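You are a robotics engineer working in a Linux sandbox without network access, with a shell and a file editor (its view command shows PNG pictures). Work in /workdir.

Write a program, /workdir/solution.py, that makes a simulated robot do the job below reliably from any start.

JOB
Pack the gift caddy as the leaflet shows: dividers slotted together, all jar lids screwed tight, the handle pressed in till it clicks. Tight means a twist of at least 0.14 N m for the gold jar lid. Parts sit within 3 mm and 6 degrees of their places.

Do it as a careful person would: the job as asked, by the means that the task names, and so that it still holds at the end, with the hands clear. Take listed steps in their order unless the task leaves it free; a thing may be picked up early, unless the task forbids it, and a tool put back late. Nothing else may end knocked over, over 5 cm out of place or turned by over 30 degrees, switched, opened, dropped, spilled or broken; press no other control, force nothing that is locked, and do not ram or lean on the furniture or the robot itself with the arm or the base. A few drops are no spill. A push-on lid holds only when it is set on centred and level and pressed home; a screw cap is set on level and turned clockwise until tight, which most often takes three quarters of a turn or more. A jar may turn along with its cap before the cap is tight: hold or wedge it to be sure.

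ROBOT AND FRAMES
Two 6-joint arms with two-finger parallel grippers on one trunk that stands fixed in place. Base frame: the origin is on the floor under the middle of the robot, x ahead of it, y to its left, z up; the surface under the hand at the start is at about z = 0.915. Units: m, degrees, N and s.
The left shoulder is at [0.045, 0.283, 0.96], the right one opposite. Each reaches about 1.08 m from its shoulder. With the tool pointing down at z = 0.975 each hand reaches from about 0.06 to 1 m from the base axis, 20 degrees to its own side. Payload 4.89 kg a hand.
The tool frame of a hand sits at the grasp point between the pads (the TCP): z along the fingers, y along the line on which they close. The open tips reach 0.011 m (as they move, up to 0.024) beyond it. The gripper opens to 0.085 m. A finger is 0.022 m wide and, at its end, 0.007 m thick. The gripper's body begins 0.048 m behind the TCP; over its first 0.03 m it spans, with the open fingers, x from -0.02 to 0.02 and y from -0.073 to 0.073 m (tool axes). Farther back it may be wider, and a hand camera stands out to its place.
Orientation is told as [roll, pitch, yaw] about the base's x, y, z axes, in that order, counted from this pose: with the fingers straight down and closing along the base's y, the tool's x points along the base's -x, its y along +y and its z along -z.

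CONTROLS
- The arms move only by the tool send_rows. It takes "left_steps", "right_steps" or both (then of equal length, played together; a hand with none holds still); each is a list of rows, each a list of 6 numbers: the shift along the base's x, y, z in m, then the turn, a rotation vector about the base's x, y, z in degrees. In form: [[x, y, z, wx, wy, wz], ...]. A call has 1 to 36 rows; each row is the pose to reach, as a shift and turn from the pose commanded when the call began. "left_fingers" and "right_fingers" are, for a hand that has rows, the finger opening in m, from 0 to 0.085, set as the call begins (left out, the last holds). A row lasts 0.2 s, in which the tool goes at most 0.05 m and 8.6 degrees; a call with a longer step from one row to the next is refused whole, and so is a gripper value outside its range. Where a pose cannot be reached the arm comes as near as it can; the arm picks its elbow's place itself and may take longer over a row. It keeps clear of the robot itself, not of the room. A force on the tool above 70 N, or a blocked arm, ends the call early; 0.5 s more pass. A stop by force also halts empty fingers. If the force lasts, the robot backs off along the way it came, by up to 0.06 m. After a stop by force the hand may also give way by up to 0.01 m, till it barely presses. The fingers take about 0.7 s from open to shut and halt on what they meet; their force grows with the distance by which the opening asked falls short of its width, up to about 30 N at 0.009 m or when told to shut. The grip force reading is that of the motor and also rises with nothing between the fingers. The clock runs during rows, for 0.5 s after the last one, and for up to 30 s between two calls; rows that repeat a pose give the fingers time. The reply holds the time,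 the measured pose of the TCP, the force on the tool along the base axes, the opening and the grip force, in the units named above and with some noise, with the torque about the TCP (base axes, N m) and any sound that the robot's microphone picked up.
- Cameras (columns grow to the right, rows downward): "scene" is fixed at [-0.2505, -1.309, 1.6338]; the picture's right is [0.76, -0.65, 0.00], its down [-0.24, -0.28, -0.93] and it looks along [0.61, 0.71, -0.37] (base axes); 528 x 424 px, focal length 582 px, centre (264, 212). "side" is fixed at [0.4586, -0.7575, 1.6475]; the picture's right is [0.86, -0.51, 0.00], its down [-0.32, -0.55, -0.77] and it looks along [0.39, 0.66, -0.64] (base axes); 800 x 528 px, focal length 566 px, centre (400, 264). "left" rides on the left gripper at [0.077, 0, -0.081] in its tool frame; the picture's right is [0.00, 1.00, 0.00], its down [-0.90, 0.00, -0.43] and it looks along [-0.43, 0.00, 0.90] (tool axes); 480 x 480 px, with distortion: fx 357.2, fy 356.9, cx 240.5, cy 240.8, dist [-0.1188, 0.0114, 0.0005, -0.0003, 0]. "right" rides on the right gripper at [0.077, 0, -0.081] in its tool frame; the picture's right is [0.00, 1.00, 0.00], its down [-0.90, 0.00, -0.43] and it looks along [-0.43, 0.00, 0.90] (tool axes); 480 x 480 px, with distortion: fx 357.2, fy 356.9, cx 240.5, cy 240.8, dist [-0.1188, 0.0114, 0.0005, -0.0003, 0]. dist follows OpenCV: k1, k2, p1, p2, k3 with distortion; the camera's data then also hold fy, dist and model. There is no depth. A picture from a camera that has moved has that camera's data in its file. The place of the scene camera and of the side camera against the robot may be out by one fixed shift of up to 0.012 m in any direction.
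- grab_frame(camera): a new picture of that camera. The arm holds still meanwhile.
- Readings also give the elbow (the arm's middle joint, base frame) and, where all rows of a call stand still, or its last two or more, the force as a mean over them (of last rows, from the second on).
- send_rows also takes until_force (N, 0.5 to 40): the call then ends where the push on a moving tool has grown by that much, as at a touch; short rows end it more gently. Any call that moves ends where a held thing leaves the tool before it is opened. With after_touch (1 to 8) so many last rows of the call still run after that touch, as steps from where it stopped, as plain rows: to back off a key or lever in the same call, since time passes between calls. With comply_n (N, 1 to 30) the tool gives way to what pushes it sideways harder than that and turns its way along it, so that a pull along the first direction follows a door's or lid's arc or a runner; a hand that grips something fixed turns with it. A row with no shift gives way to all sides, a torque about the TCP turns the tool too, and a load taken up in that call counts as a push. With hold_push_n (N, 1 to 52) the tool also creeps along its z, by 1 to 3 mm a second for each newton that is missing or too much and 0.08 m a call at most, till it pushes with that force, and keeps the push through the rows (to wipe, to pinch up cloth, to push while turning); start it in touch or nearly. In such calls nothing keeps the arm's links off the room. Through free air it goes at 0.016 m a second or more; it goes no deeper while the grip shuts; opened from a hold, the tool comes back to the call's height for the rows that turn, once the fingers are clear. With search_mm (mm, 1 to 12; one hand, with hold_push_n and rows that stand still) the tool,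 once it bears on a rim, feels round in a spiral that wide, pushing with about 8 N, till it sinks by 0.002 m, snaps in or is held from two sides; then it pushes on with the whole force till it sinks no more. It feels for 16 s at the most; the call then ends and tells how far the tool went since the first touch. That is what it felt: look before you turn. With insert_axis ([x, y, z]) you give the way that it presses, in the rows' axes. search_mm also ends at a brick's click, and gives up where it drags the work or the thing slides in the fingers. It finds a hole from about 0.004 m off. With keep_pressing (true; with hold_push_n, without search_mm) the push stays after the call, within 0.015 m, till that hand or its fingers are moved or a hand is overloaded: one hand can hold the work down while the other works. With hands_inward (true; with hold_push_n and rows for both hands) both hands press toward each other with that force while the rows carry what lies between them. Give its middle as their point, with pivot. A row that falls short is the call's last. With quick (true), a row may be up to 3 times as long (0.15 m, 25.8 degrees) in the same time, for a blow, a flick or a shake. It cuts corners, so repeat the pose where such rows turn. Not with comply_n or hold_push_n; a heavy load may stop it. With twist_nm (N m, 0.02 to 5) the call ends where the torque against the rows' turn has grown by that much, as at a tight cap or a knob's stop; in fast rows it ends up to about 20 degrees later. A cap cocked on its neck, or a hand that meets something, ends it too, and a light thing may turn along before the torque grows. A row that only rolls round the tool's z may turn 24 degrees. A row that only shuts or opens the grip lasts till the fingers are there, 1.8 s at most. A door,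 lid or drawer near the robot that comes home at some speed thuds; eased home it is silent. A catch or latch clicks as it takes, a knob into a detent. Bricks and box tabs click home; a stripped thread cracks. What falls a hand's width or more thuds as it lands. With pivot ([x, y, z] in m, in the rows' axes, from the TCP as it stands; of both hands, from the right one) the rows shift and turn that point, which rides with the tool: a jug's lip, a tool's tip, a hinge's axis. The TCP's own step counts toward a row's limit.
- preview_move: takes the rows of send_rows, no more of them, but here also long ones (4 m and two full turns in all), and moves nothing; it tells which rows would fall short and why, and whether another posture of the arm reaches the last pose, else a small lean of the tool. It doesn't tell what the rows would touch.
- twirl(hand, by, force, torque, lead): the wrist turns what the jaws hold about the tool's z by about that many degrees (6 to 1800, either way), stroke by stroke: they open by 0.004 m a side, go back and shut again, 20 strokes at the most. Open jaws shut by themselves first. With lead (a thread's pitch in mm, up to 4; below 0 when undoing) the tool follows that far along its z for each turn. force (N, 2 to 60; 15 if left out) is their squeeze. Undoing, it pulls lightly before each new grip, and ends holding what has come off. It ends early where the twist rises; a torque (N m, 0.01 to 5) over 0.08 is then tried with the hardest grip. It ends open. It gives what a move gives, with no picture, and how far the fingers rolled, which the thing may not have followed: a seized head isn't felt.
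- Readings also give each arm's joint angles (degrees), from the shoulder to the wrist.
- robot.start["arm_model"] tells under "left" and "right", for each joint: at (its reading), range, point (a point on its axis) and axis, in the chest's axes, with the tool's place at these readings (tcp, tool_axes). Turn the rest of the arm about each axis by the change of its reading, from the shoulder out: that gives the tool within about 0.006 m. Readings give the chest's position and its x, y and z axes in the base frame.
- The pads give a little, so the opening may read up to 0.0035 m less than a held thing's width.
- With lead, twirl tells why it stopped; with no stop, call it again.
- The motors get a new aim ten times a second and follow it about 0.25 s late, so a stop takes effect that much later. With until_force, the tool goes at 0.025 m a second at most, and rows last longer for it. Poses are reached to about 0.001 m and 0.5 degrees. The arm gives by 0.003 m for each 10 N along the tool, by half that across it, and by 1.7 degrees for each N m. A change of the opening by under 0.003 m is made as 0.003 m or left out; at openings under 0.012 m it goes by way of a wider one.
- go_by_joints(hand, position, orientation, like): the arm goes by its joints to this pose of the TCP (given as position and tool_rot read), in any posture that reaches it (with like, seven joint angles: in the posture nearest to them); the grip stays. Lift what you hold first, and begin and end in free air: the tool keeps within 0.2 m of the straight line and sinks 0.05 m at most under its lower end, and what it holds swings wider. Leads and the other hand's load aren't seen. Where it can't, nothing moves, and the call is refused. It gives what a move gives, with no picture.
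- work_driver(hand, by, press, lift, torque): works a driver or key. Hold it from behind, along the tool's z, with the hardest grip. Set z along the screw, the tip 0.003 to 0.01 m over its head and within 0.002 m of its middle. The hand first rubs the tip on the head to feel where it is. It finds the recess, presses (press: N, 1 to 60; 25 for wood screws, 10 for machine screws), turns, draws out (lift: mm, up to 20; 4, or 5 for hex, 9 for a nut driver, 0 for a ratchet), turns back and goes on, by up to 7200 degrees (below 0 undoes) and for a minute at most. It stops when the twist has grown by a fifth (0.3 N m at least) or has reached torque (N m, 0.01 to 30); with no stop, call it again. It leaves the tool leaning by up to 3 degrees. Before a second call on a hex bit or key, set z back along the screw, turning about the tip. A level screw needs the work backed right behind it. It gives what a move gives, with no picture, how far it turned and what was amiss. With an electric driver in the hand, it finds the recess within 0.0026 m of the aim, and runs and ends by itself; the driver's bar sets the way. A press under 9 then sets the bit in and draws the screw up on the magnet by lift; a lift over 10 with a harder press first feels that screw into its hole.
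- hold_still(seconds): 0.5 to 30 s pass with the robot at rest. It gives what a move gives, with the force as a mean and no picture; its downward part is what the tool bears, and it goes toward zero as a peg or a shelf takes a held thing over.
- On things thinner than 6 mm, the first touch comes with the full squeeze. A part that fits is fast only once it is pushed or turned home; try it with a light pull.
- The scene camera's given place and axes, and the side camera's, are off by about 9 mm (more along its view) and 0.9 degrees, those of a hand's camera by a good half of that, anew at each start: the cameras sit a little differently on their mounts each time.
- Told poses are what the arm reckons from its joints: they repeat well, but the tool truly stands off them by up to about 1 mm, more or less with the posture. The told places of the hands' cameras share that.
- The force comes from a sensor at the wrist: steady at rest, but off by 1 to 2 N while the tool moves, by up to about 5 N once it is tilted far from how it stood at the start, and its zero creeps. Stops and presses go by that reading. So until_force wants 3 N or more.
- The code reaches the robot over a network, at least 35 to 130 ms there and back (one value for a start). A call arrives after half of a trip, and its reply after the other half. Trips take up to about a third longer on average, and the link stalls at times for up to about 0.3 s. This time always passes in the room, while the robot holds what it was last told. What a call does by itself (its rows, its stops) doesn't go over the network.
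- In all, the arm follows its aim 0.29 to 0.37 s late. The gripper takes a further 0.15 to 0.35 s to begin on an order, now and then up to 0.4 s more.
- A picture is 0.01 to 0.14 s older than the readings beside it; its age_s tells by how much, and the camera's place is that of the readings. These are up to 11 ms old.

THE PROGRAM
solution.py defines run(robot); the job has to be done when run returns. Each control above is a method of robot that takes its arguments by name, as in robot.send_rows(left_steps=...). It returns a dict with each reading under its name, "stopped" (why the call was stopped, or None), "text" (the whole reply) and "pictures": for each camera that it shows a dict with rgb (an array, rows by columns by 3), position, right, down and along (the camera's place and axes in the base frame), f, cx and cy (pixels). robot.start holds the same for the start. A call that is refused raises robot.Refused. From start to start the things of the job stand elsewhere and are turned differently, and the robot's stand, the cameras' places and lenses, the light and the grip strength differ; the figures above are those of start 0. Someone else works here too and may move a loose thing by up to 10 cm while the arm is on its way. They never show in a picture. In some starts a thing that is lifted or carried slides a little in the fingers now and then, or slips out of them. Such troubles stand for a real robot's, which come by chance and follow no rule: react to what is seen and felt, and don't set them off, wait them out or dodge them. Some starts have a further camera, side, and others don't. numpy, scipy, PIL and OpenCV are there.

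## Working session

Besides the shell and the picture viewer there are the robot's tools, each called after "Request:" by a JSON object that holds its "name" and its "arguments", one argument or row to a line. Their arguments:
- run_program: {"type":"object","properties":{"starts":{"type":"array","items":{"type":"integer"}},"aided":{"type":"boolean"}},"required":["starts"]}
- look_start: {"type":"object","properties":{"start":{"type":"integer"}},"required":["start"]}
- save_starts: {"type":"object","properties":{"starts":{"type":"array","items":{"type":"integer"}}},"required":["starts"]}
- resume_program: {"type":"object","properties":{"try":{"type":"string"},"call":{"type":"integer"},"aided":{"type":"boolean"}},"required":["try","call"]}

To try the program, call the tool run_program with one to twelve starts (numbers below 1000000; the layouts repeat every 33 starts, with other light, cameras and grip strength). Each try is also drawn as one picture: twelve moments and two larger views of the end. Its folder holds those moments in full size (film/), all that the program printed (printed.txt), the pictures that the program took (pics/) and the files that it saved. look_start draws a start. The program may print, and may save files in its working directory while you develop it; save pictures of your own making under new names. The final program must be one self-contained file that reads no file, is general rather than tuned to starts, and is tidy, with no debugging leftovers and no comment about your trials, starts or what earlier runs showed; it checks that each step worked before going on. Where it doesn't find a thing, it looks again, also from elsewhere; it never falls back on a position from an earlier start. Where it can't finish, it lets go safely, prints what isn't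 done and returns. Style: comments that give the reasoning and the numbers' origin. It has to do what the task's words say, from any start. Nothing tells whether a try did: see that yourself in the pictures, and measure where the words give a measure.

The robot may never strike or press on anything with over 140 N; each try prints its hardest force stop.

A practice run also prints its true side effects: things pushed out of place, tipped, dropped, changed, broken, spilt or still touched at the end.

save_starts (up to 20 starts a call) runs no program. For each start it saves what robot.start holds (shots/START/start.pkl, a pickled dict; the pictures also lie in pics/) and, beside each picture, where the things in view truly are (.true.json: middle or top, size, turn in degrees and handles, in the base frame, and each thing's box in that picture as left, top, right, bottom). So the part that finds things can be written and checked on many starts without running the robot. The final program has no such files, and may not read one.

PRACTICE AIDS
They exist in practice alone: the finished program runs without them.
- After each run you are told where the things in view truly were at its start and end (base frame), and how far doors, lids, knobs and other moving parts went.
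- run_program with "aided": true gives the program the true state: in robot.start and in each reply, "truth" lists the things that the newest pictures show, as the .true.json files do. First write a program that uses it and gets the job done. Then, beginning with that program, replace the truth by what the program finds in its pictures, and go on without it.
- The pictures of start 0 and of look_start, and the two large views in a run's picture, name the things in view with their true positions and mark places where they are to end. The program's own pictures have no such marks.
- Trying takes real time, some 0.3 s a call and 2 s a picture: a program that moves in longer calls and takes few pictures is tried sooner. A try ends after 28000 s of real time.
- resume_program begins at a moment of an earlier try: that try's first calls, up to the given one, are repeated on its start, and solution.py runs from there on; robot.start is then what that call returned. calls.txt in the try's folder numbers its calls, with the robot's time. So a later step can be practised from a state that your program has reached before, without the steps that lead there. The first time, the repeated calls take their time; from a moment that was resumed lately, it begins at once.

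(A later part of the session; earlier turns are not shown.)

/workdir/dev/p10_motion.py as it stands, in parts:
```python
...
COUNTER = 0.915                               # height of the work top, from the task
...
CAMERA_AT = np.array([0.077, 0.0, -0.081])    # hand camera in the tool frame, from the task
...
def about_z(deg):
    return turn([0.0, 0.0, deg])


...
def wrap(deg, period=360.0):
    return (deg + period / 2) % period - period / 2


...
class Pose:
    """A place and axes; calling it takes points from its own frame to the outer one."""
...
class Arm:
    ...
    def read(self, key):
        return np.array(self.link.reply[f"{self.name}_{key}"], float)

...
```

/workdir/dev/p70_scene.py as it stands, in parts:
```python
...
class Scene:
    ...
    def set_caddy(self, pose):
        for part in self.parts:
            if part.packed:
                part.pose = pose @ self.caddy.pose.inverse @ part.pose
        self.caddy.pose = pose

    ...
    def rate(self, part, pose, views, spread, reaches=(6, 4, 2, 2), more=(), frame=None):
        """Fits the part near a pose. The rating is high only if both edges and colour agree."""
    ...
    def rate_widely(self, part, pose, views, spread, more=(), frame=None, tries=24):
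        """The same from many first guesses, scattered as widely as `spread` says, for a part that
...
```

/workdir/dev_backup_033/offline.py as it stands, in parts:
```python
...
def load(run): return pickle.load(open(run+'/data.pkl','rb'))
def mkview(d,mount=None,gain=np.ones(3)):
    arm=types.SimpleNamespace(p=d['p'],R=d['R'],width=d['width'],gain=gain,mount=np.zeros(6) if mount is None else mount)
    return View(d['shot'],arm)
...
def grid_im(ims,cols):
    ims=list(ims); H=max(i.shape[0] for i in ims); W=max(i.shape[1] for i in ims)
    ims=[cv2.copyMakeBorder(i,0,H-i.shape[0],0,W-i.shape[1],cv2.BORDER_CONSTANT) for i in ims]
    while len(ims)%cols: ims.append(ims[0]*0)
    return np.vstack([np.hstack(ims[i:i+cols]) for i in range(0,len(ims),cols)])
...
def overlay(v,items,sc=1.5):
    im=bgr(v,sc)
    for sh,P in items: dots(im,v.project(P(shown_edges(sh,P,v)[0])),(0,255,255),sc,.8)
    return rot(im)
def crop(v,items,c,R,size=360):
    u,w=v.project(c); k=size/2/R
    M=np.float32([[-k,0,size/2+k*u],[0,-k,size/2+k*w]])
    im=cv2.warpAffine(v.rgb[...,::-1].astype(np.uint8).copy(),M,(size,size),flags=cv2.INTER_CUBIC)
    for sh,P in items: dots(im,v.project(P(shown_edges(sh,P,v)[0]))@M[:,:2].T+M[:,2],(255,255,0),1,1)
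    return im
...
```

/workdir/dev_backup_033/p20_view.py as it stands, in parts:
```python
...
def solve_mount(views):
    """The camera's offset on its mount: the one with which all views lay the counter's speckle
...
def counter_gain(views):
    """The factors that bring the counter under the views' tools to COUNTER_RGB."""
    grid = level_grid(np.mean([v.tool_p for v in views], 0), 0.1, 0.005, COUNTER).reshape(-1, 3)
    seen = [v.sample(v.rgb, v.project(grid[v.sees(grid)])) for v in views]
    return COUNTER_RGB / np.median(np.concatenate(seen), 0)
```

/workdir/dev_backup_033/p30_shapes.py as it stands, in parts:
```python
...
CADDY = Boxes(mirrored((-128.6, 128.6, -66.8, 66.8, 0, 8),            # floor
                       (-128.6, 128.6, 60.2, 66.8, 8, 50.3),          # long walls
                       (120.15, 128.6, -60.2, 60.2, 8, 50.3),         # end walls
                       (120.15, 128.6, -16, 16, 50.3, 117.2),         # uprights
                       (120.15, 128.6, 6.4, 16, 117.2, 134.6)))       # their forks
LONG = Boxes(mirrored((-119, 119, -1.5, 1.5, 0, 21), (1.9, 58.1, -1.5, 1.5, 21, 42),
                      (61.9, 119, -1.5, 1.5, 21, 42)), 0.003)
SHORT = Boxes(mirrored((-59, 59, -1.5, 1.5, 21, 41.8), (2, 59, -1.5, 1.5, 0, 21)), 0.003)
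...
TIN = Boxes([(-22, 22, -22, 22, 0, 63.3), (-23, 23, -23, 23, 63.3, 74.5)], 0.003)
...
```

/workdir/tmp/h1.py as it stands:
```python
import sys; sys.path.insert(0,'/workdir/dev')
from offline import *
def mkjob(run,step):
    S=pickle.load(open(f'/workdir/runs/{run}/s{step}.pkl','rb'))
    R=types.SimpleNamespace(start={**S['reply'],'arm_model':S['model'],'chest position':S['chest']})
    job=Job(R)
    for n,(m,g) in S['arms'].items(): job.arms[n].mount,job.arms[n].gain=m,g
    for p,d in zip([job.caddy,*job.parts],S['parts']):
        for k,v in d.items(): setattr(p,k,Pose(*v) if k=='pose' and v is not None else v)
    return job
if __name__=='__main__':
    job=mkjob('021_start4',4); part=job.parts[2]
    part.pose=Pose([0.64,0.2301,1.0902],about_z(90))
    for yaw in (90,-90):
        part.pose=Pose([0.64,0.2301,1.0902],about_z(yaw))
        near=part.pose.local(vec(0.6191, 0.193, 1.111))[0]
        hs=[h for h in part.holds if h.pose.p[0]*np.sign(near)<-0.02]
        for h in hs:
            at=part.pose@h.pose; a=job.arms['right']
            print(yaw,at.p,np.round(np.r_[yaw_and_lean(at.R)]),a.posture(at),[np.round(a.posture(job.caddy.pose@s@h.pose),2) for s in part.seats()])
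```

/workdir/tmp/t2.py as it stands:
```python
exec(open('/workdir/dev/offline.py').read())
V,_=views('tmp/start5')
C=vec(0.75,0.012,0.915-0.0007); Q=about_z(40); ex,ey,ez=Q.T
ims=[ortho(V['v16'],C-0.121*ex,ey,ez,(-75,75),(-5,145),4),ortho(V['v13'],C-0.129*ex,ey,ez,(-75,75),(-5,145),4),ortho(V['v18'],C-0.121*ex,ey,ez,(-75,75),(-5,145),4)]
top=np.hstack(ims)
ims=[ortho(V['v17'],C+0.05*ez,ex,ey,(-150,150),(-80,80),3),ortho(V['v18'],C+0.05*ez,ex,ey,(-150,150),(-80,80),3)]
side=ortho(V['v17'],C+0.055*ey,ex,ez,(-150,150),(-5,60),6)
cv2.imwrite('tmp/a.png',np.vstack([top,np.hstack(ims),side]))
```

Request:
{"name": "run_program", "arguments": {
  "starts": [144,145,146,147,148,149]
}}

```text
start 144: the program ran to its end; ended at 1490 s after 685 calls; force stops 0; side effects: none; picture: runs/035_start144/film.png
truly, at the start (base frame, m): pine gift caddy middle [0.779, 0.195, 0.983], turned -62.0 degrees; long card divider middle [0.901, 0.597, 0.945], turned -84.0 degrees; short card divider middle [0.834, 0.66, 0.945], turned -84.0 degrees; short card divider middle [0.779, 0.654, 0.945], turned -84.0 degrees; short card divider middle [0.724, 0.649, 0.945], turned -84.0 degrees; strawberry jam jar middle [0.831, -0.239, 0.957], turned -81.0 degrees; apricot jam jar middle [0.81, -0.1, 0.957], turned -81.0 degrees; blueberry jam jar middle [0.849, -0.336, 0.957], turned -89.0 degrees; mint jelly jar middle [0.821, -0.169, 0.957], turned -81.0 degrees; maple syrup bottle middle [0.89, -0.123, 0.97], turned -81.0 degrees; blue tea tin middle [0.777, 0.508, 0.962], turned -84.0 degrees; teal cocoa tin middle [0.853, 0.516, 0.962], turned -84.0 degrees; honey bottle middle [0.931, -0.293, 0.97], turned 20.0 degrees; gold jar lid middle [0.739, -0.111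, 0.93], turned -81.0 degrees; gold jar lid middle [0.75, -0.181, 0.93], turned -81.0 degrees; gold jar lid middle [0.76, -0.25, 0.93], turned -81.0 degrees
truly, at the end (base frame, m): pine gift caddy middle [0.586, 0.028, 0.983], turned 89.0 degrees; long card divider middle [0.586, 0.028, 0.944], turned 89.0 degrees; short card divider middle [0.586, 0.028, 0.944], turned 179.0 degrees; short card divider middle [0.586, 0.088, 0.944], turned 179.0 degrees; short card divider middle [0.585, -0.032, 0.944], turned 179.0 degrees; strawberry jam jar middle [0.615, -0.062, 0.956], turned -52.0 degrees; apricot jam jar middle [0.617, -0.001, 0.956], turned -56.0 degrees; blueberry jam jar middle [0.62, 0.055, 0.976], turned -59.0 degrees; mint jelly jar middle [0.617, 0.118, 0.956], turned -125.0 degrees; maple syrup bottle middle [0.555, -0.063, 0.969], turned -101.0 degrees; blue tea tin middle [0.556, -0.002, 0.961], turned 179.0 degrees; teal cocoa tin middle [0.552, 0.059, 0.961], turned -92.0 degrees; honey bottle middle [0.557, 0.119, 0.969], turned 59.0 degrees; gold jar lid middle [0.615, -0.062, 0.986], turned 13.0 degrees; gold jar lid middle [0.617, 0.118, 0.986], turned 91.0 degrees; gold jar lid middle [0.617, -0.001, 0.986], turned 66.0 degrees
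Not done: cocoa tin (the cocoa tin does not stay at its place); lid 3 (the lid 3 is not at its place)

start 145: the program ran to its end; ended at 1677 s after 722 calls; force stops 0; side effects: none; picture: runs/035_start145/film.png
truly, at the start (base frame, m): pine gift caddy middle [0.737, -0.04, 0.983], turned 10.0 degrees; long card divider middle [0.904, 0.381, 0.945], turned -88.0 degrees; short card divider middle [0.841, 0.448, 0.945], turned -88.0 degrees; short card divider middle [0.786, 0.446, 0.945], turned -88.0 degrees; short card divider middle [0.731, 0.443, 0.945], turned -88.0 degrees; strawberry jam jar middle [0.829, -0.437, 0.957], turned -98.0 degrees; apricot jam jar middle [0.848, -0.298, 0.957], turned -98.0 degrees; blueberry jam jar middle [0.82, -0.507, 0.957], turned -98.0 degrees; mint jelly jar middle [0.839, -0.368, 0.957], turned -98.0 degrees; maple syrup bottle middle [0.919, -0.343, 0.97], turned -98.0 degrees; blue tea tin middle [0.776, 0.3, 0.962], turned -88.0 degrees; teal cocoa tin middle [0.852, 0.303, 0.962], turned -88.0 degrees; honey bottle middle [0.914, -0.513, 0.97], turned -4.0 degrees; gold jar lid middle [0.777, -0.289, 0.93], turned -98.0 degrees; gold jar lid middle [0.768, -0.358, 0.93], turned -98.0 degrees; gold jar lid middle [0.758, -0.428, 0.93], turned -98.0 degrees
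truly, at the end (base frame, m): pine gift caddy middle [0.586, 0.029, 0.983], turned 90.0 degrees; long card divider middle [0.586, 0.03, 0.944], turned -90.0 degrees; short card divider middle [0.586, -0.031, 0.944], turned -180.0 degrees; short card divider middle [0.586, 0.09, 0.944], turned -180.0 degrees; short card divider middle [0.586, 0.029, 0.944], turned -180.0 degrees; strawberry jam jar middle [0.617, -0.059, 0.956], turned -55.0 degrees; apricot jam jar middle [0.616, 0.0, 0.956], turned -68.0 degrees; blueberry jam jar middle [0.615, 0.06, 0.956], turned -46.0 degrees; mint jelly jar middle [0.617, 0.119, 0.956], turned -119.0 degrees; maple syrup bottle middle [0.556, -0.061, 0.969], turned -110.0 degrees; blue tea tin middle [0.556, 0.001, 0.961], turned -180.0 degrees; teal cocoa tin middle [0.555, 0.06, 0.961], turned -90.0 degrees; honey bottle middle [0.556, 0.121, 0.969], turned 54.0 degrees; gold jar lid middle [0.617, 0.119, 0.986], turned 81.0 degrees; gold jar lid middle [0.615, 0.06, 0.986], turned 22.0 degrees; gold jar lid middle [0.616, 0.0, 0.986], turned 75.0 degrees
The caddy is packed.

start 146: the program ran to its end; ended at 1431 s after 639 calls; force stops 0; side effects: none; picture: runs/035_start146/film.png
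truly, at the start (base frame, m): pine gift caddy middle [0.743, 0.028, 0.983], turned 162.0 degrees; long card divider middle [0.871, 0.379, 0.945], turned -93.0 degrees; short card divider middle [0.815, 0.452, 0.945], turned -93.0 degrees; short card divider middle [0.76, 0.455, 0.945], turned -93.0 degrees; short card divider middle [0.705, 0.458, 0.945], turned -93.0 degrees; strawberry jam jar middle [0.833, -0.459, 0.957], turned -95.0 degrees; apricot jam jar middle [0.845, -0.319, 0.957], turned -95.0 degrees; blueberry jam jar middle [0.827, -0.529, 0.957], turned -95.0 degrees; mint jelly jar middle [0.839, -0.389, 0.957], turned -95.0 degrees; maple syrup bottle middle [0.917, -0.361, 0.97], turned -95.0 degrees; blue tea tin middle [0.735, 0.311, 0.962], turned -93.0 degrees; teal cocoa tin middle [0.811, 0.307, 0.962], turned -93.0 degrees; honey bottle middle [0.906, -0.5, 0.97], turned -95.0 degrees; gold jar lid middle [0.773, -0.313, 0.93], turned -95.0 degrees; gold jar lid middle [0.767, -0.383, 0.93], turned -95.0 degrees; gold jar lid middle [0.761, -0.453, 0.93], turned -95.0 degrees
truly, at the end (base frame, m): pine gift caddy middle [0.585, 0.031, 0.983], turned 90.0 degrees; long card divider middle [0.585, 0.031, 0.944], turned 90.0 degrees; short card divider middle [0.585, 0.031, 0.944], turned -180.0 degrees; short card divider middle [0.585, 0.091, 0.944], turned -180.0 degrees; short card divider middle [0.586, -0.029, 0.944], turned -180.0 degrees; strawberry jam jar middle [0.616, -0.06, 0.956], turned -51.0 degrees; apricot jam jar middle [0.616, 0.001, 0.956], turned -63.0 degrees; blueberry jam jar middle [0.616, 0.061, 0.956], turned -42.0 degrees; mint jelly jar middle [0.617, 0.121, 0.956], turned -112.0 degrees; maple syrup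 bottle middle [0.556, -0.06, 0.969], turned -93.0 degrees; blue tea tin middle [0.555, 0.0, 0.961], turned -180.0 degrees; teal cocoa tin middle [0.555, 0.062, 0.961], turned -90.0 degrees; honey bottle middle [0.554, 0.122, 0.969], turned -45.0 degrees; gold jar lid middle [0.616, 0.001, 0.986], turned 10.0 degrees; gold jar lid middle [0.617, 0.121, 0.986], turned 100.0 degrees; gold jar lid middle [0.616, -0.06, 0.986], turned 72.0 degrees
The caddy is packed.

start 147: the program ran to its end; ended at 1892 s after 813 calls; force stops 0; side effects: none; picture: runs/035_start147/film.png
truly, at the start (base frame, m): pine gift caddy middle [0.842, 0.109, 0.983], turned -94.0 degrees; long card divider middle [0.902, 0.425, 0.945], turned -90.0 degrees; short card divider middle [0.841, 0.495, 0.945], turned -90.0 degrees; short card divider middle [0.786, 0.495, 0.945], turned -90.0 degrees; short card divider middle [0.731, 0.494, 0.945], turned -90.0 degrees; strawberry jam jar middle [0.839, -0.381, 0.957], turned -91.0 degrees; apricot jam jar middle [0.842, -0.241, 0.957], turned -91.0 degrees; blueberry jam jar middle [0.927, -0.404, 0.957], turned 70.0 degrees; mint jelly jar middle [0.841, -0.311, 0.957], turned -91.0 degrees; maple syrup bottle middle [0.917, -0.278, 0.97], turned -91.0 degrees; blue tea tin middle [0.77, 0.35, 0.962], turned -90.0 degrees; teal cocoa tin middle [0.846, 0.35, 0.962], turned -90.0 degrees; honey bottle middle [0.916, -0.483, 0.97], turned 70.0 degrees; gold jar lid middle [0.77, -0.24, 0.93], turned -91.0 degrees; gold jar lid middle [0.769, -0.31, 0.93], turned -91.0 degrees; gold jar lid middle [0.767, -0.38, 0.93], turned -91.0 degrees
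truly, at the end (base frame, m): pine gift caddy middle [0.588, 0.032, 0.983], turned 90.0 degrees; long card divider middle [0.588, 0.032, 0.944], turned 90.0 degrees; short card divider middle [0.588, 0.092, 0.944], turned 180.0 degrees; short card divider middle [0.588, 0.032, 0.944], turned 180.0 degrees; short card divider middle [0.588, -0.028, 0.944], turned 180.0 degrees; strawberry jam jar middle [0.618, -0.059, 0.956], turned -51.0 degrees; apricot jam jar middle [0.62, 0.003, 0.956], turned -66.0 degrees; blueberry jam jar middle [0.619, 0.063, 0.956], turned 43.0 degrees; mint jelly jar middle [0.62, 0.123, 0.956], turned -130.0 degrees; maple syrup bottle middle [0.556, -0.059, 0.969], turned -100.0 degrees; blue tea tin middle [0.557, 0.002, 0.961], turned -90.0 degrees; teal cocoa tin middle [0.559, 0.062, 0.961], turned -90.0 degrees; honey bottle middle [0.557, 0.121, 0.969], turned 120.0 degrees; gold jar lid middle [0.618, -0.059, 0.986], turned 3.0 degrees; gold jar lid middle [0.62, 0.003, 0.986], turned 72.0 degrees; gold jar lid middle [0.619, 0.063, 0.986], turned 50.0 degrees
The caddy is packed.

start 148: the program ran to its end; ended at 1622 s after 694 calls; force stops 0; side effects: none; picture: runs/035_start148/film.png
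truly, at the start (base frame, m): pine gift caddy middle [0.765, 0.089, 0.983], turned -32.0 degrees; long card divider middle [0.872, 0.465, 0.945], turned -98.0 degrees; short card divider middle [0.821, 0.543, 0.945], turned -98.0 degrees; short card divider middle [0.767, 0.55, 0.945], turned -98.0 degrees; short card divider middle [0.712, 0.557, 0.945], turned -98.0 degrees; strawberry jam jar middle [0.837, -0.35, 0.957], turned -90.0 degrees; apricot jam jar middle [0.837, -0.21, 0.957], turned -90.0 degrees; blueberry jam jar middle [0.842, -0.431, 0.957], turned 139.0 degrees; mint jelly jar middle [0.837, -0.28, 0.957], turned -90.0 degrees; maple syrup bottle middle [0.913, -0.246, 0.97], turned -90.0 degrees; blue tea tin middle [0.731, 0.408, 0.962], turned -98.0 degrees; teal cocoa tin middle [0.806, 0.398, 0.962], turned -98.0 degrees; honey bottle middle [0.913, -0.386, 0.97], turned -90.0 degrees; gold jar lid middle [0.765, -0.21, 0.93], turned -90.0 degrees; gold jar lid middle [0.765, -0.28, 0.93], turned -90.0 degrees; gold jar lid middle [0.765, -0.35, 0.93], turned -90.0 degrees
truly, at the end (base frame, m): pine gift caddy middle [0.586, 0.037, 0.983], turned 90.0 degrees; long card divider middle [0.586, 0.036, 0.944], turned 90.0 degrees; short card divider middle [0.586, 0.096, 0.944], turned 180.0 degrees; short card divider middle [0.586, 0.036, 0.944], turned 180.0 degrees; short card divider middle [0.585, -0.024, 0.944], turned 180.0 degrees; strawberry jam jar middle [0.616, -0.054, 0.956], turned -68.0 degrees; apricot jam jar middle [0.616, 0.006, 0.956], turned -72.0 degrees; blueberry jam jar middle [0.616, 0.067, 0.956], turned 174.0 degrees; mint jelly jar middle [0.617, 0.126, 0.956], turned -123.0 degrees; maple syrup bottle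 middle [0.555, -0.053, 0.969], turned -102.0 degrees; blue tea tin middle [0.555, 0.006, 0.961], turned 179.0 degrees; teal cocoa tin middle [0.555, 0.066, 0.961], turned -91.0 degrees; honey bottle middle [0.556, 0.128, 0.969], turned -40.0 degrees; gold jar lid middle [0.616, -0.054, 0.986], turned -4.0 degrees; gold jar lid middle [0.616, 0.006, 0.986], turned 15.0 degrees; gold jar lid middle [0.616, 0.067, 0.986], turned 50.0 degrees
The caddy is packed.

start 149: the program ran to its end; ended at 1633 s after 714 calls; force stops 0; side effects: none; picture: runs/035_start149/film.png
truly, at the start (base frame, m): pine gift caddy middle [0.799, 0.205, 0.983], turned 113.0 degrees; long card divider middle [0.872, 0.557, 0.945], turned -92.0 degrees; short card divider middle [0.815, 0.629, 0.945], turned -92.0 degrees; short card divider middle [0.76, 0.631, 0.945], turned -92.0 degrees; short card divider middle [0.705, 0.632, 0.945], turned -92.0 degrees; strawberry jam jar middle [0.832, -0.26, 0.957], turned -90.0 degrees; apricot jam jar middle [0.832, -0.12, 0.957], turned -90.0 degrees; blueberry jam jar middle [0.872, -0.361, 0.957], turned 108.0 degrees; mint jelly jar middle [0.832, -0.19, 0.957], turned -90.0 degrees; maple syrup bottle middle [0.908, -0.155, 0.97], turned -90.0 degrees; blue tea tin middle [0.738, 0.486, 0.962], turned -92.0 degrees; teal cocoa tin middle [0.814, 0.484, 0.962], turned -92.0 degrees; honey bottle middle [0.908, -0.295, 0.97], turned -90.0 degrees; gold jar lid middle [0.76, -0.12, 0.93], turned -90.0 degrees; gold jar lid middle [0.76, -0.19, 0.93], turned -90.0 degrees; gold jar lid middle [0.76, -0.26, 0.93], turned -90.0 degrees
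truly, at the end (base frame, m): pine gift caddy middle [0.586, 0.031, 0.983], turned 90.0 degrees; long card divider middle [0.587, 0.03, 0.944], turned 90.0 degrees; short card divider middle [0.587, 0.031, 0.944], turned 180.0 degrees; short card divider middle [0.587, -0.03, 0.944], turned 180.0 degrees; short card divider middle [0.587, 0.091, 0.944], turned -180.0 degrees; strawberry jam jar middle [0.618, -0.06, 0.956], turned -62.0 degrees; apricot jam jar middle [0.617, 0.001, 0.956], turned -62.0 degrees; blueberry jam jar middle [0.617, 0.061, 0.956], turned 156.0 degrees; mint jelly jar middle [0.618, 0.121, 0.956], turned 56.0 degrees; maple syrup bottle middle [0.555, -0.059, 0.969], turned -110.0 degrees; blue tea tin middle [0.556, 0.0, 0.961], turned 180.0 degrees; teal cocoa tin middle [0.557, 0.061, 0.961], turned -90.0 degrees; honey bottle middle [0.557, 0.121, 0.969], turned -55.0 degrees; gold jar lid middle [0.618, -0.06, 0.986], turned 13.0 degrees; gold jar lid middle [0.617, 0.061, 0.986], turned 34.0 degrees; gold jar lid middle [0.617, 0.001, 0.986], turned 16.0 degrees
The caddy is packed.
```

```bash
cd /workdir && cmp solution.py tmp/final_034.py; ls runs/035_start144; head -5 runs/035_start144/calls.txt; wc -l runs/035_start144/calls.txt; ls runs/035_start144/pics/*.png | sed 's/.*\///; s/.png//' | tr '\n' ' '
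```

```text
calls.txt
film
film.png
pics
printed.txt
solution.py
1 4.7 s send_rows
2 4.7 s grab_frame
3 9.0 s send_rows
4 9.1 s grab_frame
5 10.8 s send_rows
685 runs/035_start144/calls.txt
000_left 000_right 000_scene 000_side 002_left 005_left 007_left 009_left 012_left 015_right 017_right 020_right 022_right 025_right 029_left 032_left 034_left 036_left 039_left 041_left 045_right 047_right 049_right 052_right 054_right 056_right 060_left 078_right 082_left 091_left 093_left 095_left 099_left 110_left 111_right 124_left 129_left 139_left 140_right 150_left 153_left 163_left 164_right 174_left 178_left 187_left 188_right 198_left 201_left 210_left 211_right 220_left 223_left 231_left 232_right 242_left 255_left 258_right 267_right 268_left 278_right 280_right 289_right 290_left 299_right 301_right 310_right 311_left 321_right 324_right 331_right 332_left 342_right 344_right 353_right 354_left 363_right 365_right 374_right 375_left 384_right 387_right 395_right 397_left 408_right 440_right 452_right 455_right 463_right 464_left 475_right 502_right 514_right 517_right 524_right 525_left 537_right 563_right 575_right 578_right 587_right 588_left 600_right 631_right 646_right 649_right 659_right 668_right 669_right 670_right 671_right 673_right 675_right 678_right 681_right 683_right 685_right 687_right 689_right 692_right 694_right 696_right 698_right 700_right 702_right 704_right 706_right 708_right 713_right 721_right 722_left 724_right 725_left 741_right 
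```

View /workdir/runs/035_start144/film.png

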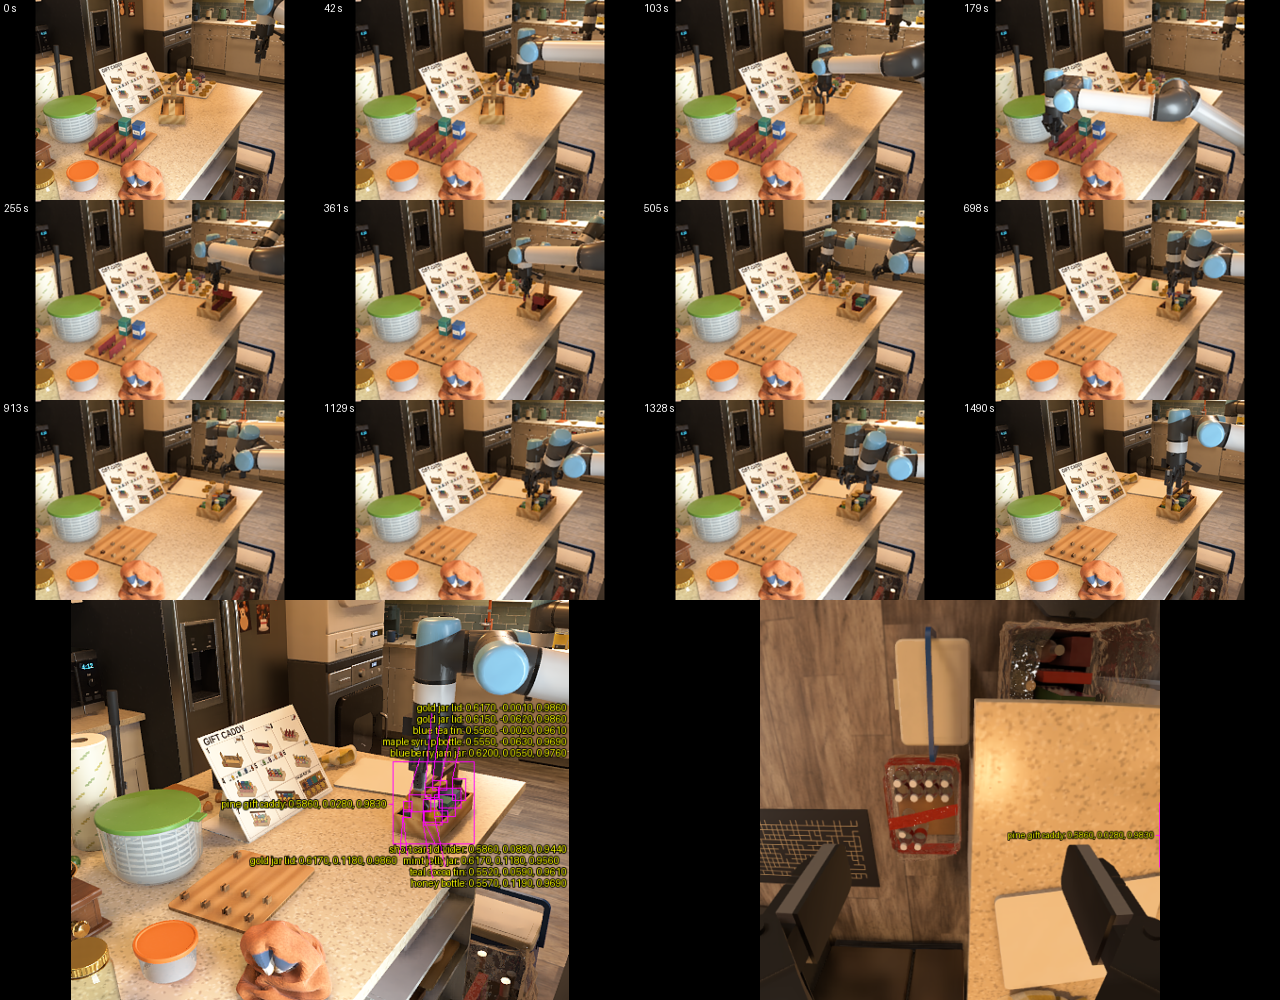

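```bash
cd /workdir && sed -n '585,685p' runs/035_start144/calls.txt | awk '{printf "%s:%s%s ", $1,$2,($4=="grab_frame"?"G":"")}'; echo; python - <<'E'
from PIL import Image, ImageDraw
import json,numpy as np
fs=['631_right','646_right','649_right','659_right','668_right','671_right','678_right','692_right','708_right','713_right','721_right','722_left','724_right','725_left','741_right']
o=Image.new('RGB',(5*320,3*320))
for k,f in enumerate(fs):
    im=Image.open(f'runs/035_start144/pics/{f}.png').convert('RGB').rotate(180).resize((320,320)); ImageDraw.Draw(im).text((4,4),f,fill=(0,255,255)); o.paste(im,(320*(k%5),320*(k//5)))
o.save('tmp/a.png')
import glob
for f in sorted(glob.glob('runs/035_start144/pics/*right.json'))[-32:]:
    d=json.load(open(f)); print(f[-14:-11],np.round(d['position'],4),np.round(d['along'],2), end=' | ')
E
```

```text
585:1319.5 586:1321.1 587:1322.4 588:1327.7 589:1330.8 590:1330.8G 591:1335.0 592:1336.5 593:1336.6G 594:1342.2 595:1345.1 596:1346.3 597:1347.8 598:1349.3 599:1351.5 600:1352.9 601:1354.4 602:1355.7 603:1355.7G 604:1358.1 605:1359.3 606:1361.0 607:1362.7 608:1364.9 609:1366.4 610:1367.9 611:1369.8 612:1369.8G 613:1370.1G 614:1370.4G 615:1370.8G 616:1372.2 617:1372.3G 618:1373.6 619:1373.7G 620:1379.0 621:1381.9 622:1382.0G 623:1387.4 624:1390.3 625:1390.4G 626:1391.7 627:1391.8G 628:1393.2 629:1393.2G 630:1394.7 631:1394.7G 632:1396.1 633:1396.2G 634:1397.6 635:1397.7G 636:1399.0 637:1399.1G 638:1400.5 639:1400.6G 640:1402.0 641:1402.0G 642:1403.5 643:1403.5G 644:1405.0 645:1405.0G 646:1406.4 647:1406.5G 648:1407.9 649:1408.0G 650:1409.4 651:1409.4G 652:1410.8 653:1416.7 654:1419.4 655:1420.5 656:1420.5G 657:1421.7 658:1426.1 659:1428.6 660:1430.2 661:1434.3 662:1442.7 663:1448.8 664:1448.8G 665:1448.9G 666:1450.3 667:1450.4G 668:1450.5G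 669:1451.9 670:1452.9 671:1455.6 672:1459.0 673:1461.2 674:1463.2 675:1464.8 676:1465.9 677:1467.0 678:1474.1 679:1476.4 680:1479.1 681:1480.2 682:1481.6 683:1481.7G 684:1485.8 685:1489.9 
578 [ 0.6722 -0.1933  1.1465] [ 0.42  0.07 -0.9 ] | 587 [0.6168 0.0423 1.1097] [ 0.    0.43 -0.9 ] | 600 [0.617 0.151 1.18 ] [-0.   -0.43 -0.9 ] | 631 [0.6169 0.1505 1.18  ] [-0.   -0.43 -0.9 ] | 646 [0.6163 0.1502 1.1793] [ 0.   -0.43 -0.9 ] | 649 [0.5558 0.0902 1.1706] [-0.   -0.43 -0.9 ] | 659 [0.5523 0.0284 1.1709] [ 0.01  0.44 -0.9 ] | 668 [0.5507 0.0259 1.171 ] [ 0.01  0.44 -0.9 ] | 669 [0.5508 0.0258 1.171 ] [ 0.01  0.44 -0.9 ] | 670 [0.5509 0.0257 1.171 ] [ 0.01  0.44 -0.9 ] | 671 [0.5508 0.0258 1.171 ] [ 0.01  0.44 -0.9 ] | 673 [ 0.555  -0.034   1.1705] [ 0.01  0.44 -0.9 ] | 675 [ 0.5547 -0.0948  1.1708] [ 0.    0.43 -0.9 ] | 678 [0.5573 0.1517 1.171 ] [-0.   -0.43 -0.9 ] | 681 [ 0.6134 -0.0937  1.1797] [ 0.01  0.43 -0.9 ] | 683 [ 0.6155 -0.0324  1.1792] [ 0.    0.43 -0.9 ] | 685 [0.6156 0.0262 1.1793] [ 0.    0.43 -0.9 ] | 687 [0.5656 0.0264 1.2091] [ 0.01  0.43 -0.9 ] | 689 [0.6157 0.027  1.1792] [ 0.    0.43 -0.9 ] | 692 [0.5658 0.0269 1.2086] [ 0.    0.43 -0.9 ] | 694 [0.6158 0.0267 1.1795] [ 0.    0.43 -0.9 ] | 696 [0.5669 0.0271 1.21  ] [ 0.    0.43 -0.9 ] | 698 [0.6157 0.0265 1.1793] [ 0.    0.43 -0.9 ] | 700 [0.566  0.0267 1.2088] [ 0.01  0.43 -0.9 ] | 702 [0.616  0.0266 1.1793] [ 0.01  0.43 -0.9 ] | 704 [0.566  0.0271 1.2086] [ 0.01  0.43 -0.9 ] | 706 [0.616  0.0266 1.1795] [ 0.01  0.43 -0.9 ] | 708 [0.5656 0.0267 1.2089] [ 0.01  0.43 -0.9 ] | 713 [ 0.93   -0.1381  1.1405] [ 0.41 -0.35 -0.84] | 721 [ 0.5845 -0.0475  1.1712] [ 0.01  0.43 -0.9 ] | 724 [ 0.5849 -0.0517  1.1749] [ 0.    0.45 -0.89] | 741 [ 0.5849 -0.0036  1.2327] [ 0.    0.43 -0.9 ] | 
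```

View /workdir/tmp/a.png

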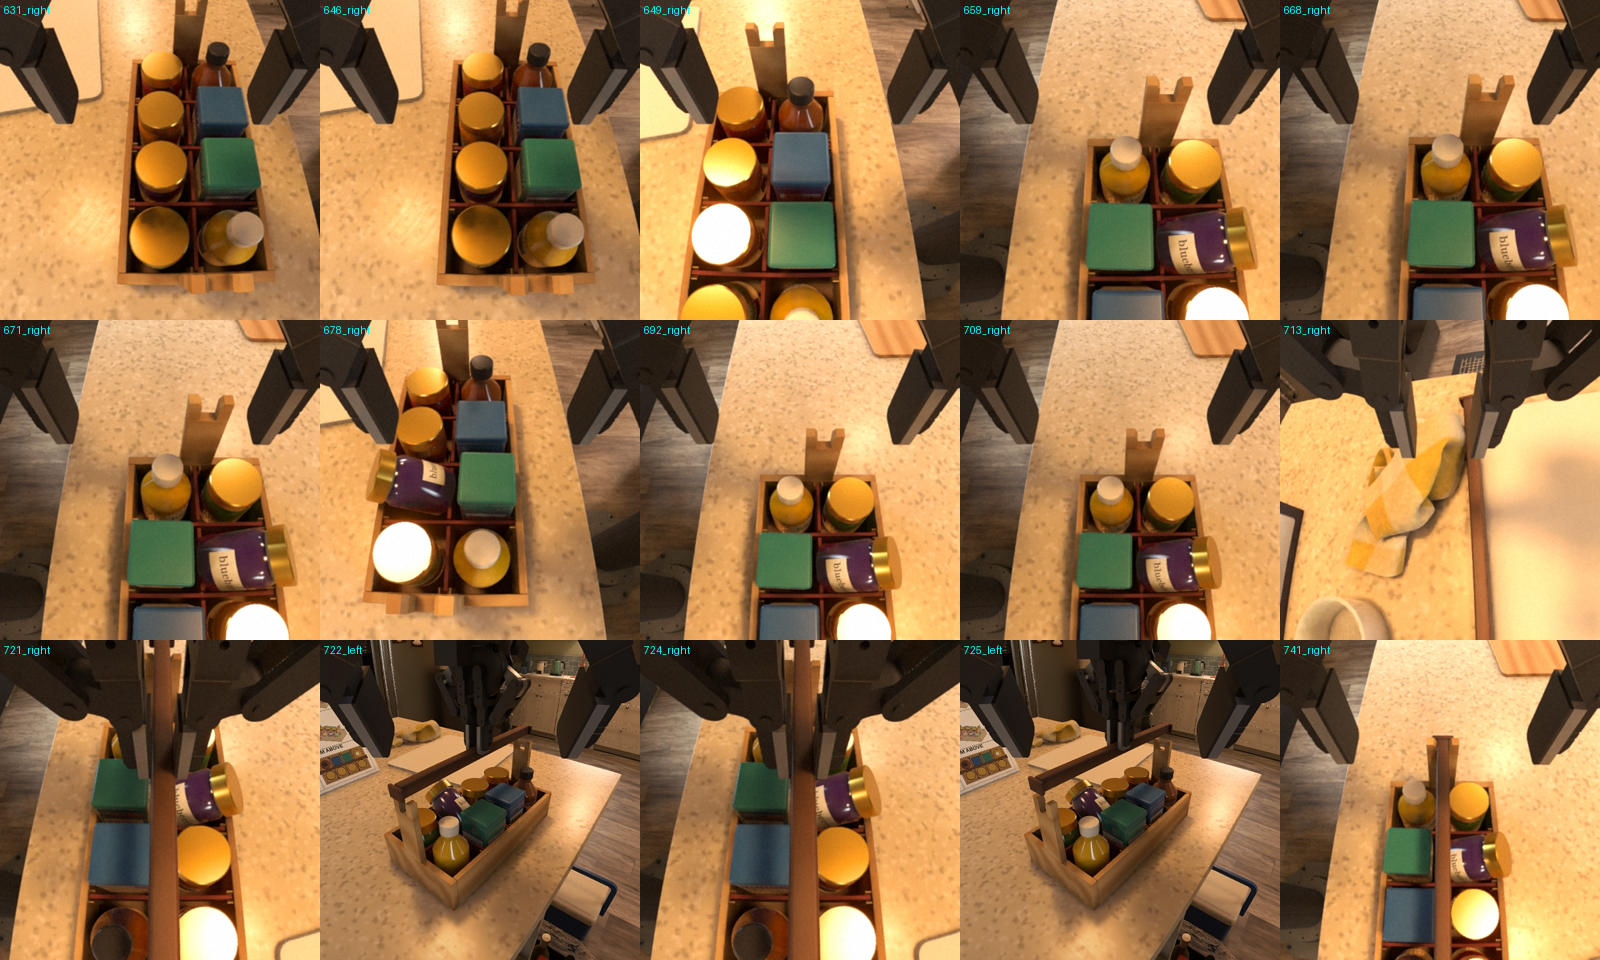

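```bash
cd /workdir/tmp && cat ../runs/035_start144/pics/649_right.json | tr -d '\n ' | cut -c1-600; echo; cat > r144.py <<'E'
from h1 import *
import json
D='/workdir/runs/035_start144/pics/'
CAM=np.array([[0,1,0],[-0.9026,0,-0.4305],[-0.4305,0,0.9026]]).T
def pview(name,mount=None,gain=np.ones(3),width=0.085):
    d=json.load(open(D+name+'.json')); d['rgb']=cv2.imread(D+name+'.png')[...,::-1]
    R=Rotation.from_matrix(np.array([d['right'],d['down'],d['along']]).T@CAM.T).as_matrix()
    return mkview(dict(shot=d,p=np.array(d['position'])-R@CAMERA_AT,R=R,width=width),mount,gain)
M={}
for h,ns in (('left',(2,5,7,9,12)),('right',(15,17,20,22,25))):
    V=[pview(f'{n:03d}_{h}') for n in ns]; m=solve_mount(V); M[h]=m[0],counter_gain(V); print(h,m)
job=mkjob('033_start134',17)
for h in M: job.arms[h].mount,job.arms[h].gain=M[h]
job.set_caddy(Pose([0.586,0.028,COUNTER],about_z(89.5)))
for p in job.parts[:-1]: p.pose=job.caddy.pose@p.seat; p.packed=p.done=True
part=job.parts[4]
for name in ['220_left','242_left','255_left','278_right','321_right','342_right','363_right','384_right','408_right','452_right','475_right','514_right','537_right','563_right','575_right','600_right','631_right','646_right','649_right','659_right','668_right']:
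    v=pview(name,*M[name[4:]])
    pose,r=job.rate(job.caddy,job.caddy.pose,[v],(0.002, 0.002, 0.0008, 0.1, 0.1, 0.5), (8, 5, 3, 2, 2, 2)); job.set_caddy(pose)
    seat=job.caddy.pose@part.seat
    p,r2=job.rate_widely(part,seat,[v],(0.003, 0.003, 0.001, 0.1, 0.1, 3),tries=12)
    print(name,f'caddy r={r:.2f}',pose.p,round(pose.yaw,1),f'tin r={r2:.2f}',np.round((p.p-seat.p)*1000,1),round(wrap(p.yaw-seat.yaw,90),1))
    if name=='649_right':
        keep=v,p; pickle.dump(dict(M=M,caddy=(pose.p,pose.R)),open('r144.pkl','wb'))
        cv2.imwrite('a.png',overlay(v,[(TIN,p),(CADDY,pose)],2))
E
python r144.py
```

```text
{"position":[0.5558,0.0902,1.1706],"right":[0.9999,-0.0121,0.0034],"down":[-0.0124,-0.9025,0.4306],"along":[-0.0021,-0.4306,-0.9025],"f":357.2,"cx":240.5,"cy":240.8,"fy":356.9,"dist":[-0.1188,0.0114,0.0005,-0.0003,0],"model":"radial","age_s":0.098}

left (array([-0.0018,  0.0024, -0.0034,  0.4088, -0.0887, -0.2248]), 7.45540291257063e-05, 2458)
right (array([ 0.0021,  0.0036,  0.0035, -0.5578, -0.081 , -0.1942]), 0.00012604396434429121, 2231)
220_left caddy r=0.75 [0.5861 0.0281 0.9161] 89.3 tin r=0.81 [0.6 0.5 0.4] 0.1
242_left caddy r=0.66 [0.5868 0.0277 0.9161] 89.3 tin r=0.77 [0.5 0.6 0.2] -0.1
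255_left caddy r=0.65 [0.5867 0.0278 0.9161] 89.3 tin r=0.71 [0.6 0.7 0.1] -0.1
278_right caddy r=0.72 [0.5852 0.0283 0.914 ] 89.5 tin r=0.69 [ 0.6 -0.2  0.3] 0.0
321_right caddy r=0.70 [0.5852 0.0283 0.9139] 89.4 tin r=0.38 [ 1.5 -0.8  0.6] 0.2
342_right caddy r=0.76 [0.5854 0.0285 0.9138] 89.4 tin r=0.33 [1.2 0.1 0.6] 0.6
363_right caddy r=0.69 [0.5853 0.0283 0.9137] 89.4 tin r=0.51 [ 1.2 -0.4  0.2] -0.9
384_right caddy r=0.63 [0.5856 0.0276 0.9137] 89.5 tin r=0.39 [1.4 2.1 0.4] -0.2
408_right caddy r=0.66 [0.5854 0.0282 0.9139] 89.4 tin r=0.38 [ 1.3 -0.  -0. ] 0.3
452_right caddy r=0.71 [0.5852 0.0281 0.914 ] 89.5 tin r=0.44 [ 1.6  0.4 -0.4] 0.8
475_right caddy r=0.76 [0.5854 0.0282 0.914 ] 89.5 tin r=0.40 [ 1.5 -0.1  0.6] 1.2
514_right caddy r=0.77 [0.5855 0.0284 0.9138] 89.5 tin r=0.41 [1.6 0.  0.7] 1.1
537_right caddy r=0.68 [0.5855 0.0284 0.9138] 89.5 tin r=0.55 [ 1.2 -0.3  0.2] -0.9
563_right caddy r=0.67 [0.5857 0.0284 0.9138] 89.5 tin r=0.53 [ 1.4 -0.4  0.7] -0.8
575_right caddy r=0.72 [0.5854 0.0287 0.9137] 89.5 tin r=0.44 [ 1.4 -0.2  0.6] -0.6
600_right caddy r=0.66 [0.5857 0.0277 0.9139] 89.5 tin r=0.40 [1.5 2.2 0.5] -0.3
631_right caddy r=0.66 [0.5859 0.0277 0.9139] 89.5 tin r=0.38 [1.5 2.1 0.5] -0.2
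646_right caddy r=0.69 [0.5857 0.0274 0.9137] 89.5 tin r=0.43 [1.5 2.3 0.5] -0.4
649_right caddy r=0.76 [0.5857 0.0275 0.9136] 89.5 tin r=0.57 [-1.3  2.5  1.3] 0.1
659_right caddy r=0.46 [0.5856 0.0288 0.9138] 89.4 tin r=0.64 [-3.7 -0.7  1. ] -1.6
668_right caddy r=0.46 [0.5858 0.0285 0.9138] 89.4 tin r=0.70 [-3.7 -0.4  0.9] -1.6
```

```bash
cd /workdir/tmp && cat >> r144.py <<'E'
ims=[]
for name in ('649_right','646_right','575_right'):
    v=pview(name,*M['right'])
    pose,r=job.rate(job.caddy,job.caddy.pose,[v],(0.002, 0.002, 0.0008, 0.1, 0.1, 0.5), (8, 5, 3, 2, 2, 2)); job.set_caddy(pose)
    seat=job.caddy.pose@part.seat
    p,r2=job.rate_widely(part,seat,[v],(0.003, 0.003, 0.001, 0.1, 0.1, 3),tries=12)
    ims+= [crop(v,[],p([0,0,.06]),90,450),crop(v,[(TIN,p)],p([0,0,.06]),90,450)]
cv2.imwrite('a.png',grid_im([ims[i] for i in (0,2,4,1,3,5)],3))
E
python r144.py >/dev/null
```

```text
(no output)
```

View /workdir/tmp/a.png

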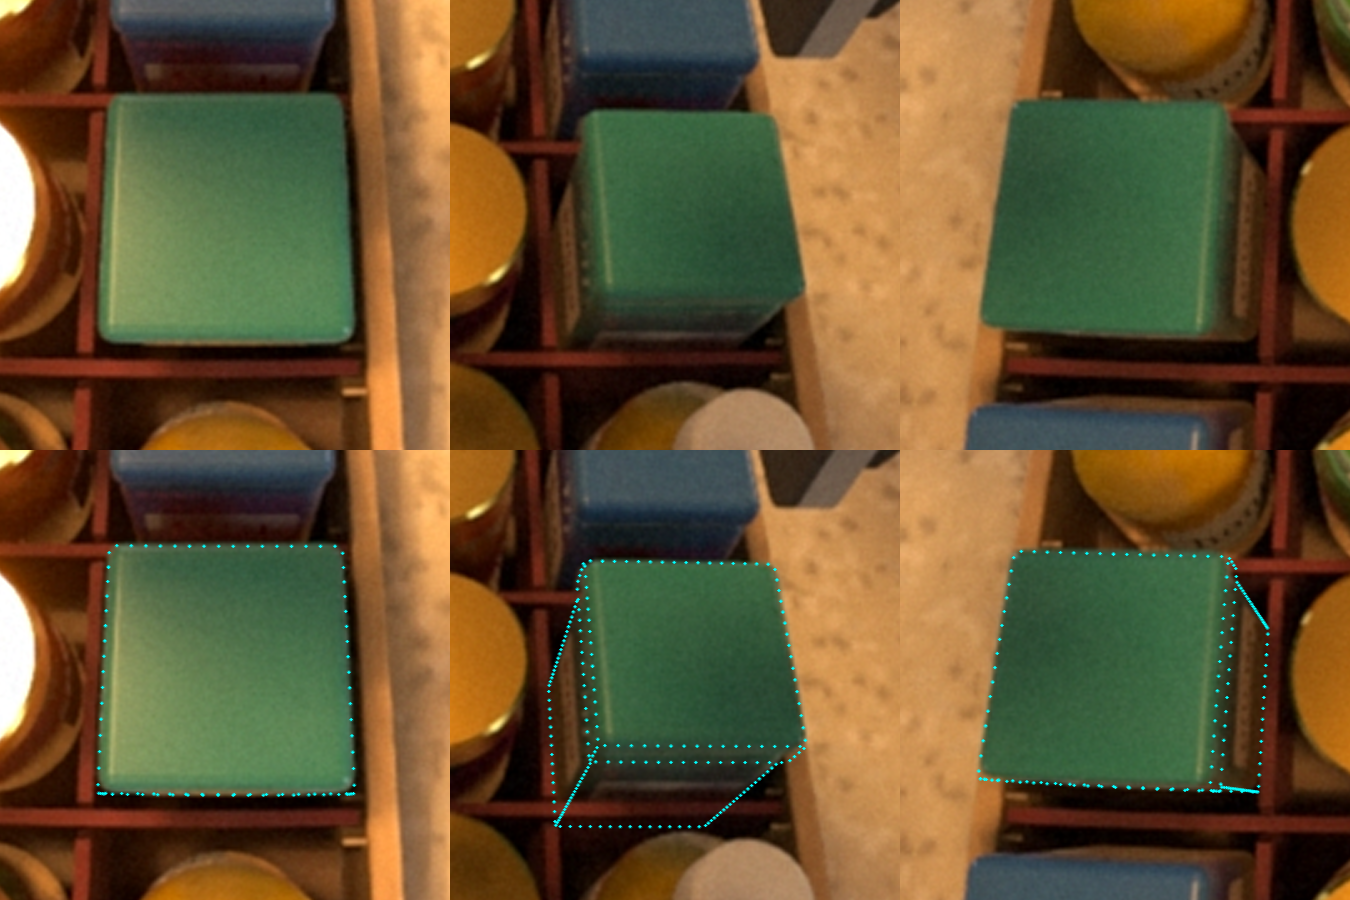

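```bash
cd /workdir/tmp && python - <<'E'
s=open('r144.py').read()
s=s[:s.index("for name in ['220")]
open('r144.py','w').write(s)
open('t2.py','w').write('''from r144 import *
ims=[]
for name in ('646_right','649_right'):
    v=pview(name,*M['right'])
    pose,r=job.rate(job.caddy,job.caddy.pose,[v],(0.002, 0.002, 0.0008, 0.1, 0.1, 0.5), (8, 5, 3, 2, 2, 2)); job.set_caddy(pose)
    seat=job.caddy.pose@part.seat
    p,r2=job.rate_widely(part,seat,[v],(0.003, 0.003, 0.001, 0.1, 0.1, 3),tries=12)
    print(name,pose.p,pose.yaw,p.p,seat.p,r2,v.p)
    for q in job.parts[5:8]+job.parts[12:16]:
        s2=job.caddy.pose@q.seat
        p2,r3=job.rate_widely(q,s2,[v],(0.003, 0.003, 0.001, 0.1, 0.1, 3),tries=12); print('   ',q.name,np.round((p2.p-s2.p)*1000,1),round(r3,2))
    ims+= [crop(v,[(TIN,p),(CADDY,pose),(LONG,pose@job.parts[0].seat),(SHORT,pose@job.parts[2].seat),(SHORT,pose@job.parts[3].seat)],p([0,0,.06]),170,760)]
cv2.imwrite('a.png',grid_im(ims,2))
''')
E
python t2.py
```

```text
left (array([-0.0018,  0.0024, -0.0034,  0.4088, -0.0887, -0.2248]), 7.45540291257063e-05, 2458)
right (array([ 0.0021,  0.0036,  0.0035, -0.5578, -0.081 , -0.1942]), 0.00012604396434429121, 2231)
646_right [0.5857 0.0275 0.914 ] 89.49218798100284 [0.5572 0.0601 0.9225] [0.5556 0.0578 0.922 ] 0.44494075848048453 [0.6184 0.1454 1.1777]
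    tea tin [ 1.7  0.6 -0. ] 0.45
    maple syrup [ 0.6 -0.8  0. ] 0.49
    honey [1.5 1.1 0.8] 0.42
    lid 1 [-1.3  2.2 -0.3] 0.64
    lid 2 [0.7 2.7 0.1] 0.66
    lid 3 [-0.   2.   0.6] 0.7
    lid 4 [-0.5 -0.   0.6] 0.38
649_right [0.5858 0.0275 0.9136] 89.47510559886311 [0.5543 0.0603 0.9229] [0.5556 0.0578 0.9216] 0.573322959519885 [0.5579 0.0854 1.169 ]
    tea tin [ 0.9  0.2 -0. ] 0.56
    maple syrup [ 0.8 -0.4  0.1] 0.47
    honey [ 1.5  0.8 -0.8] 0.64
    lid 1 [-1.5  2.5 -0.1] 0.71
    lid 2 [ 0.1  1.9 -0.2] 0.67
    lid 3 [-0.4  0.9 -0.4] 0.83
    lid 4 [-1.3 -0.6  0.7] 0.58
```

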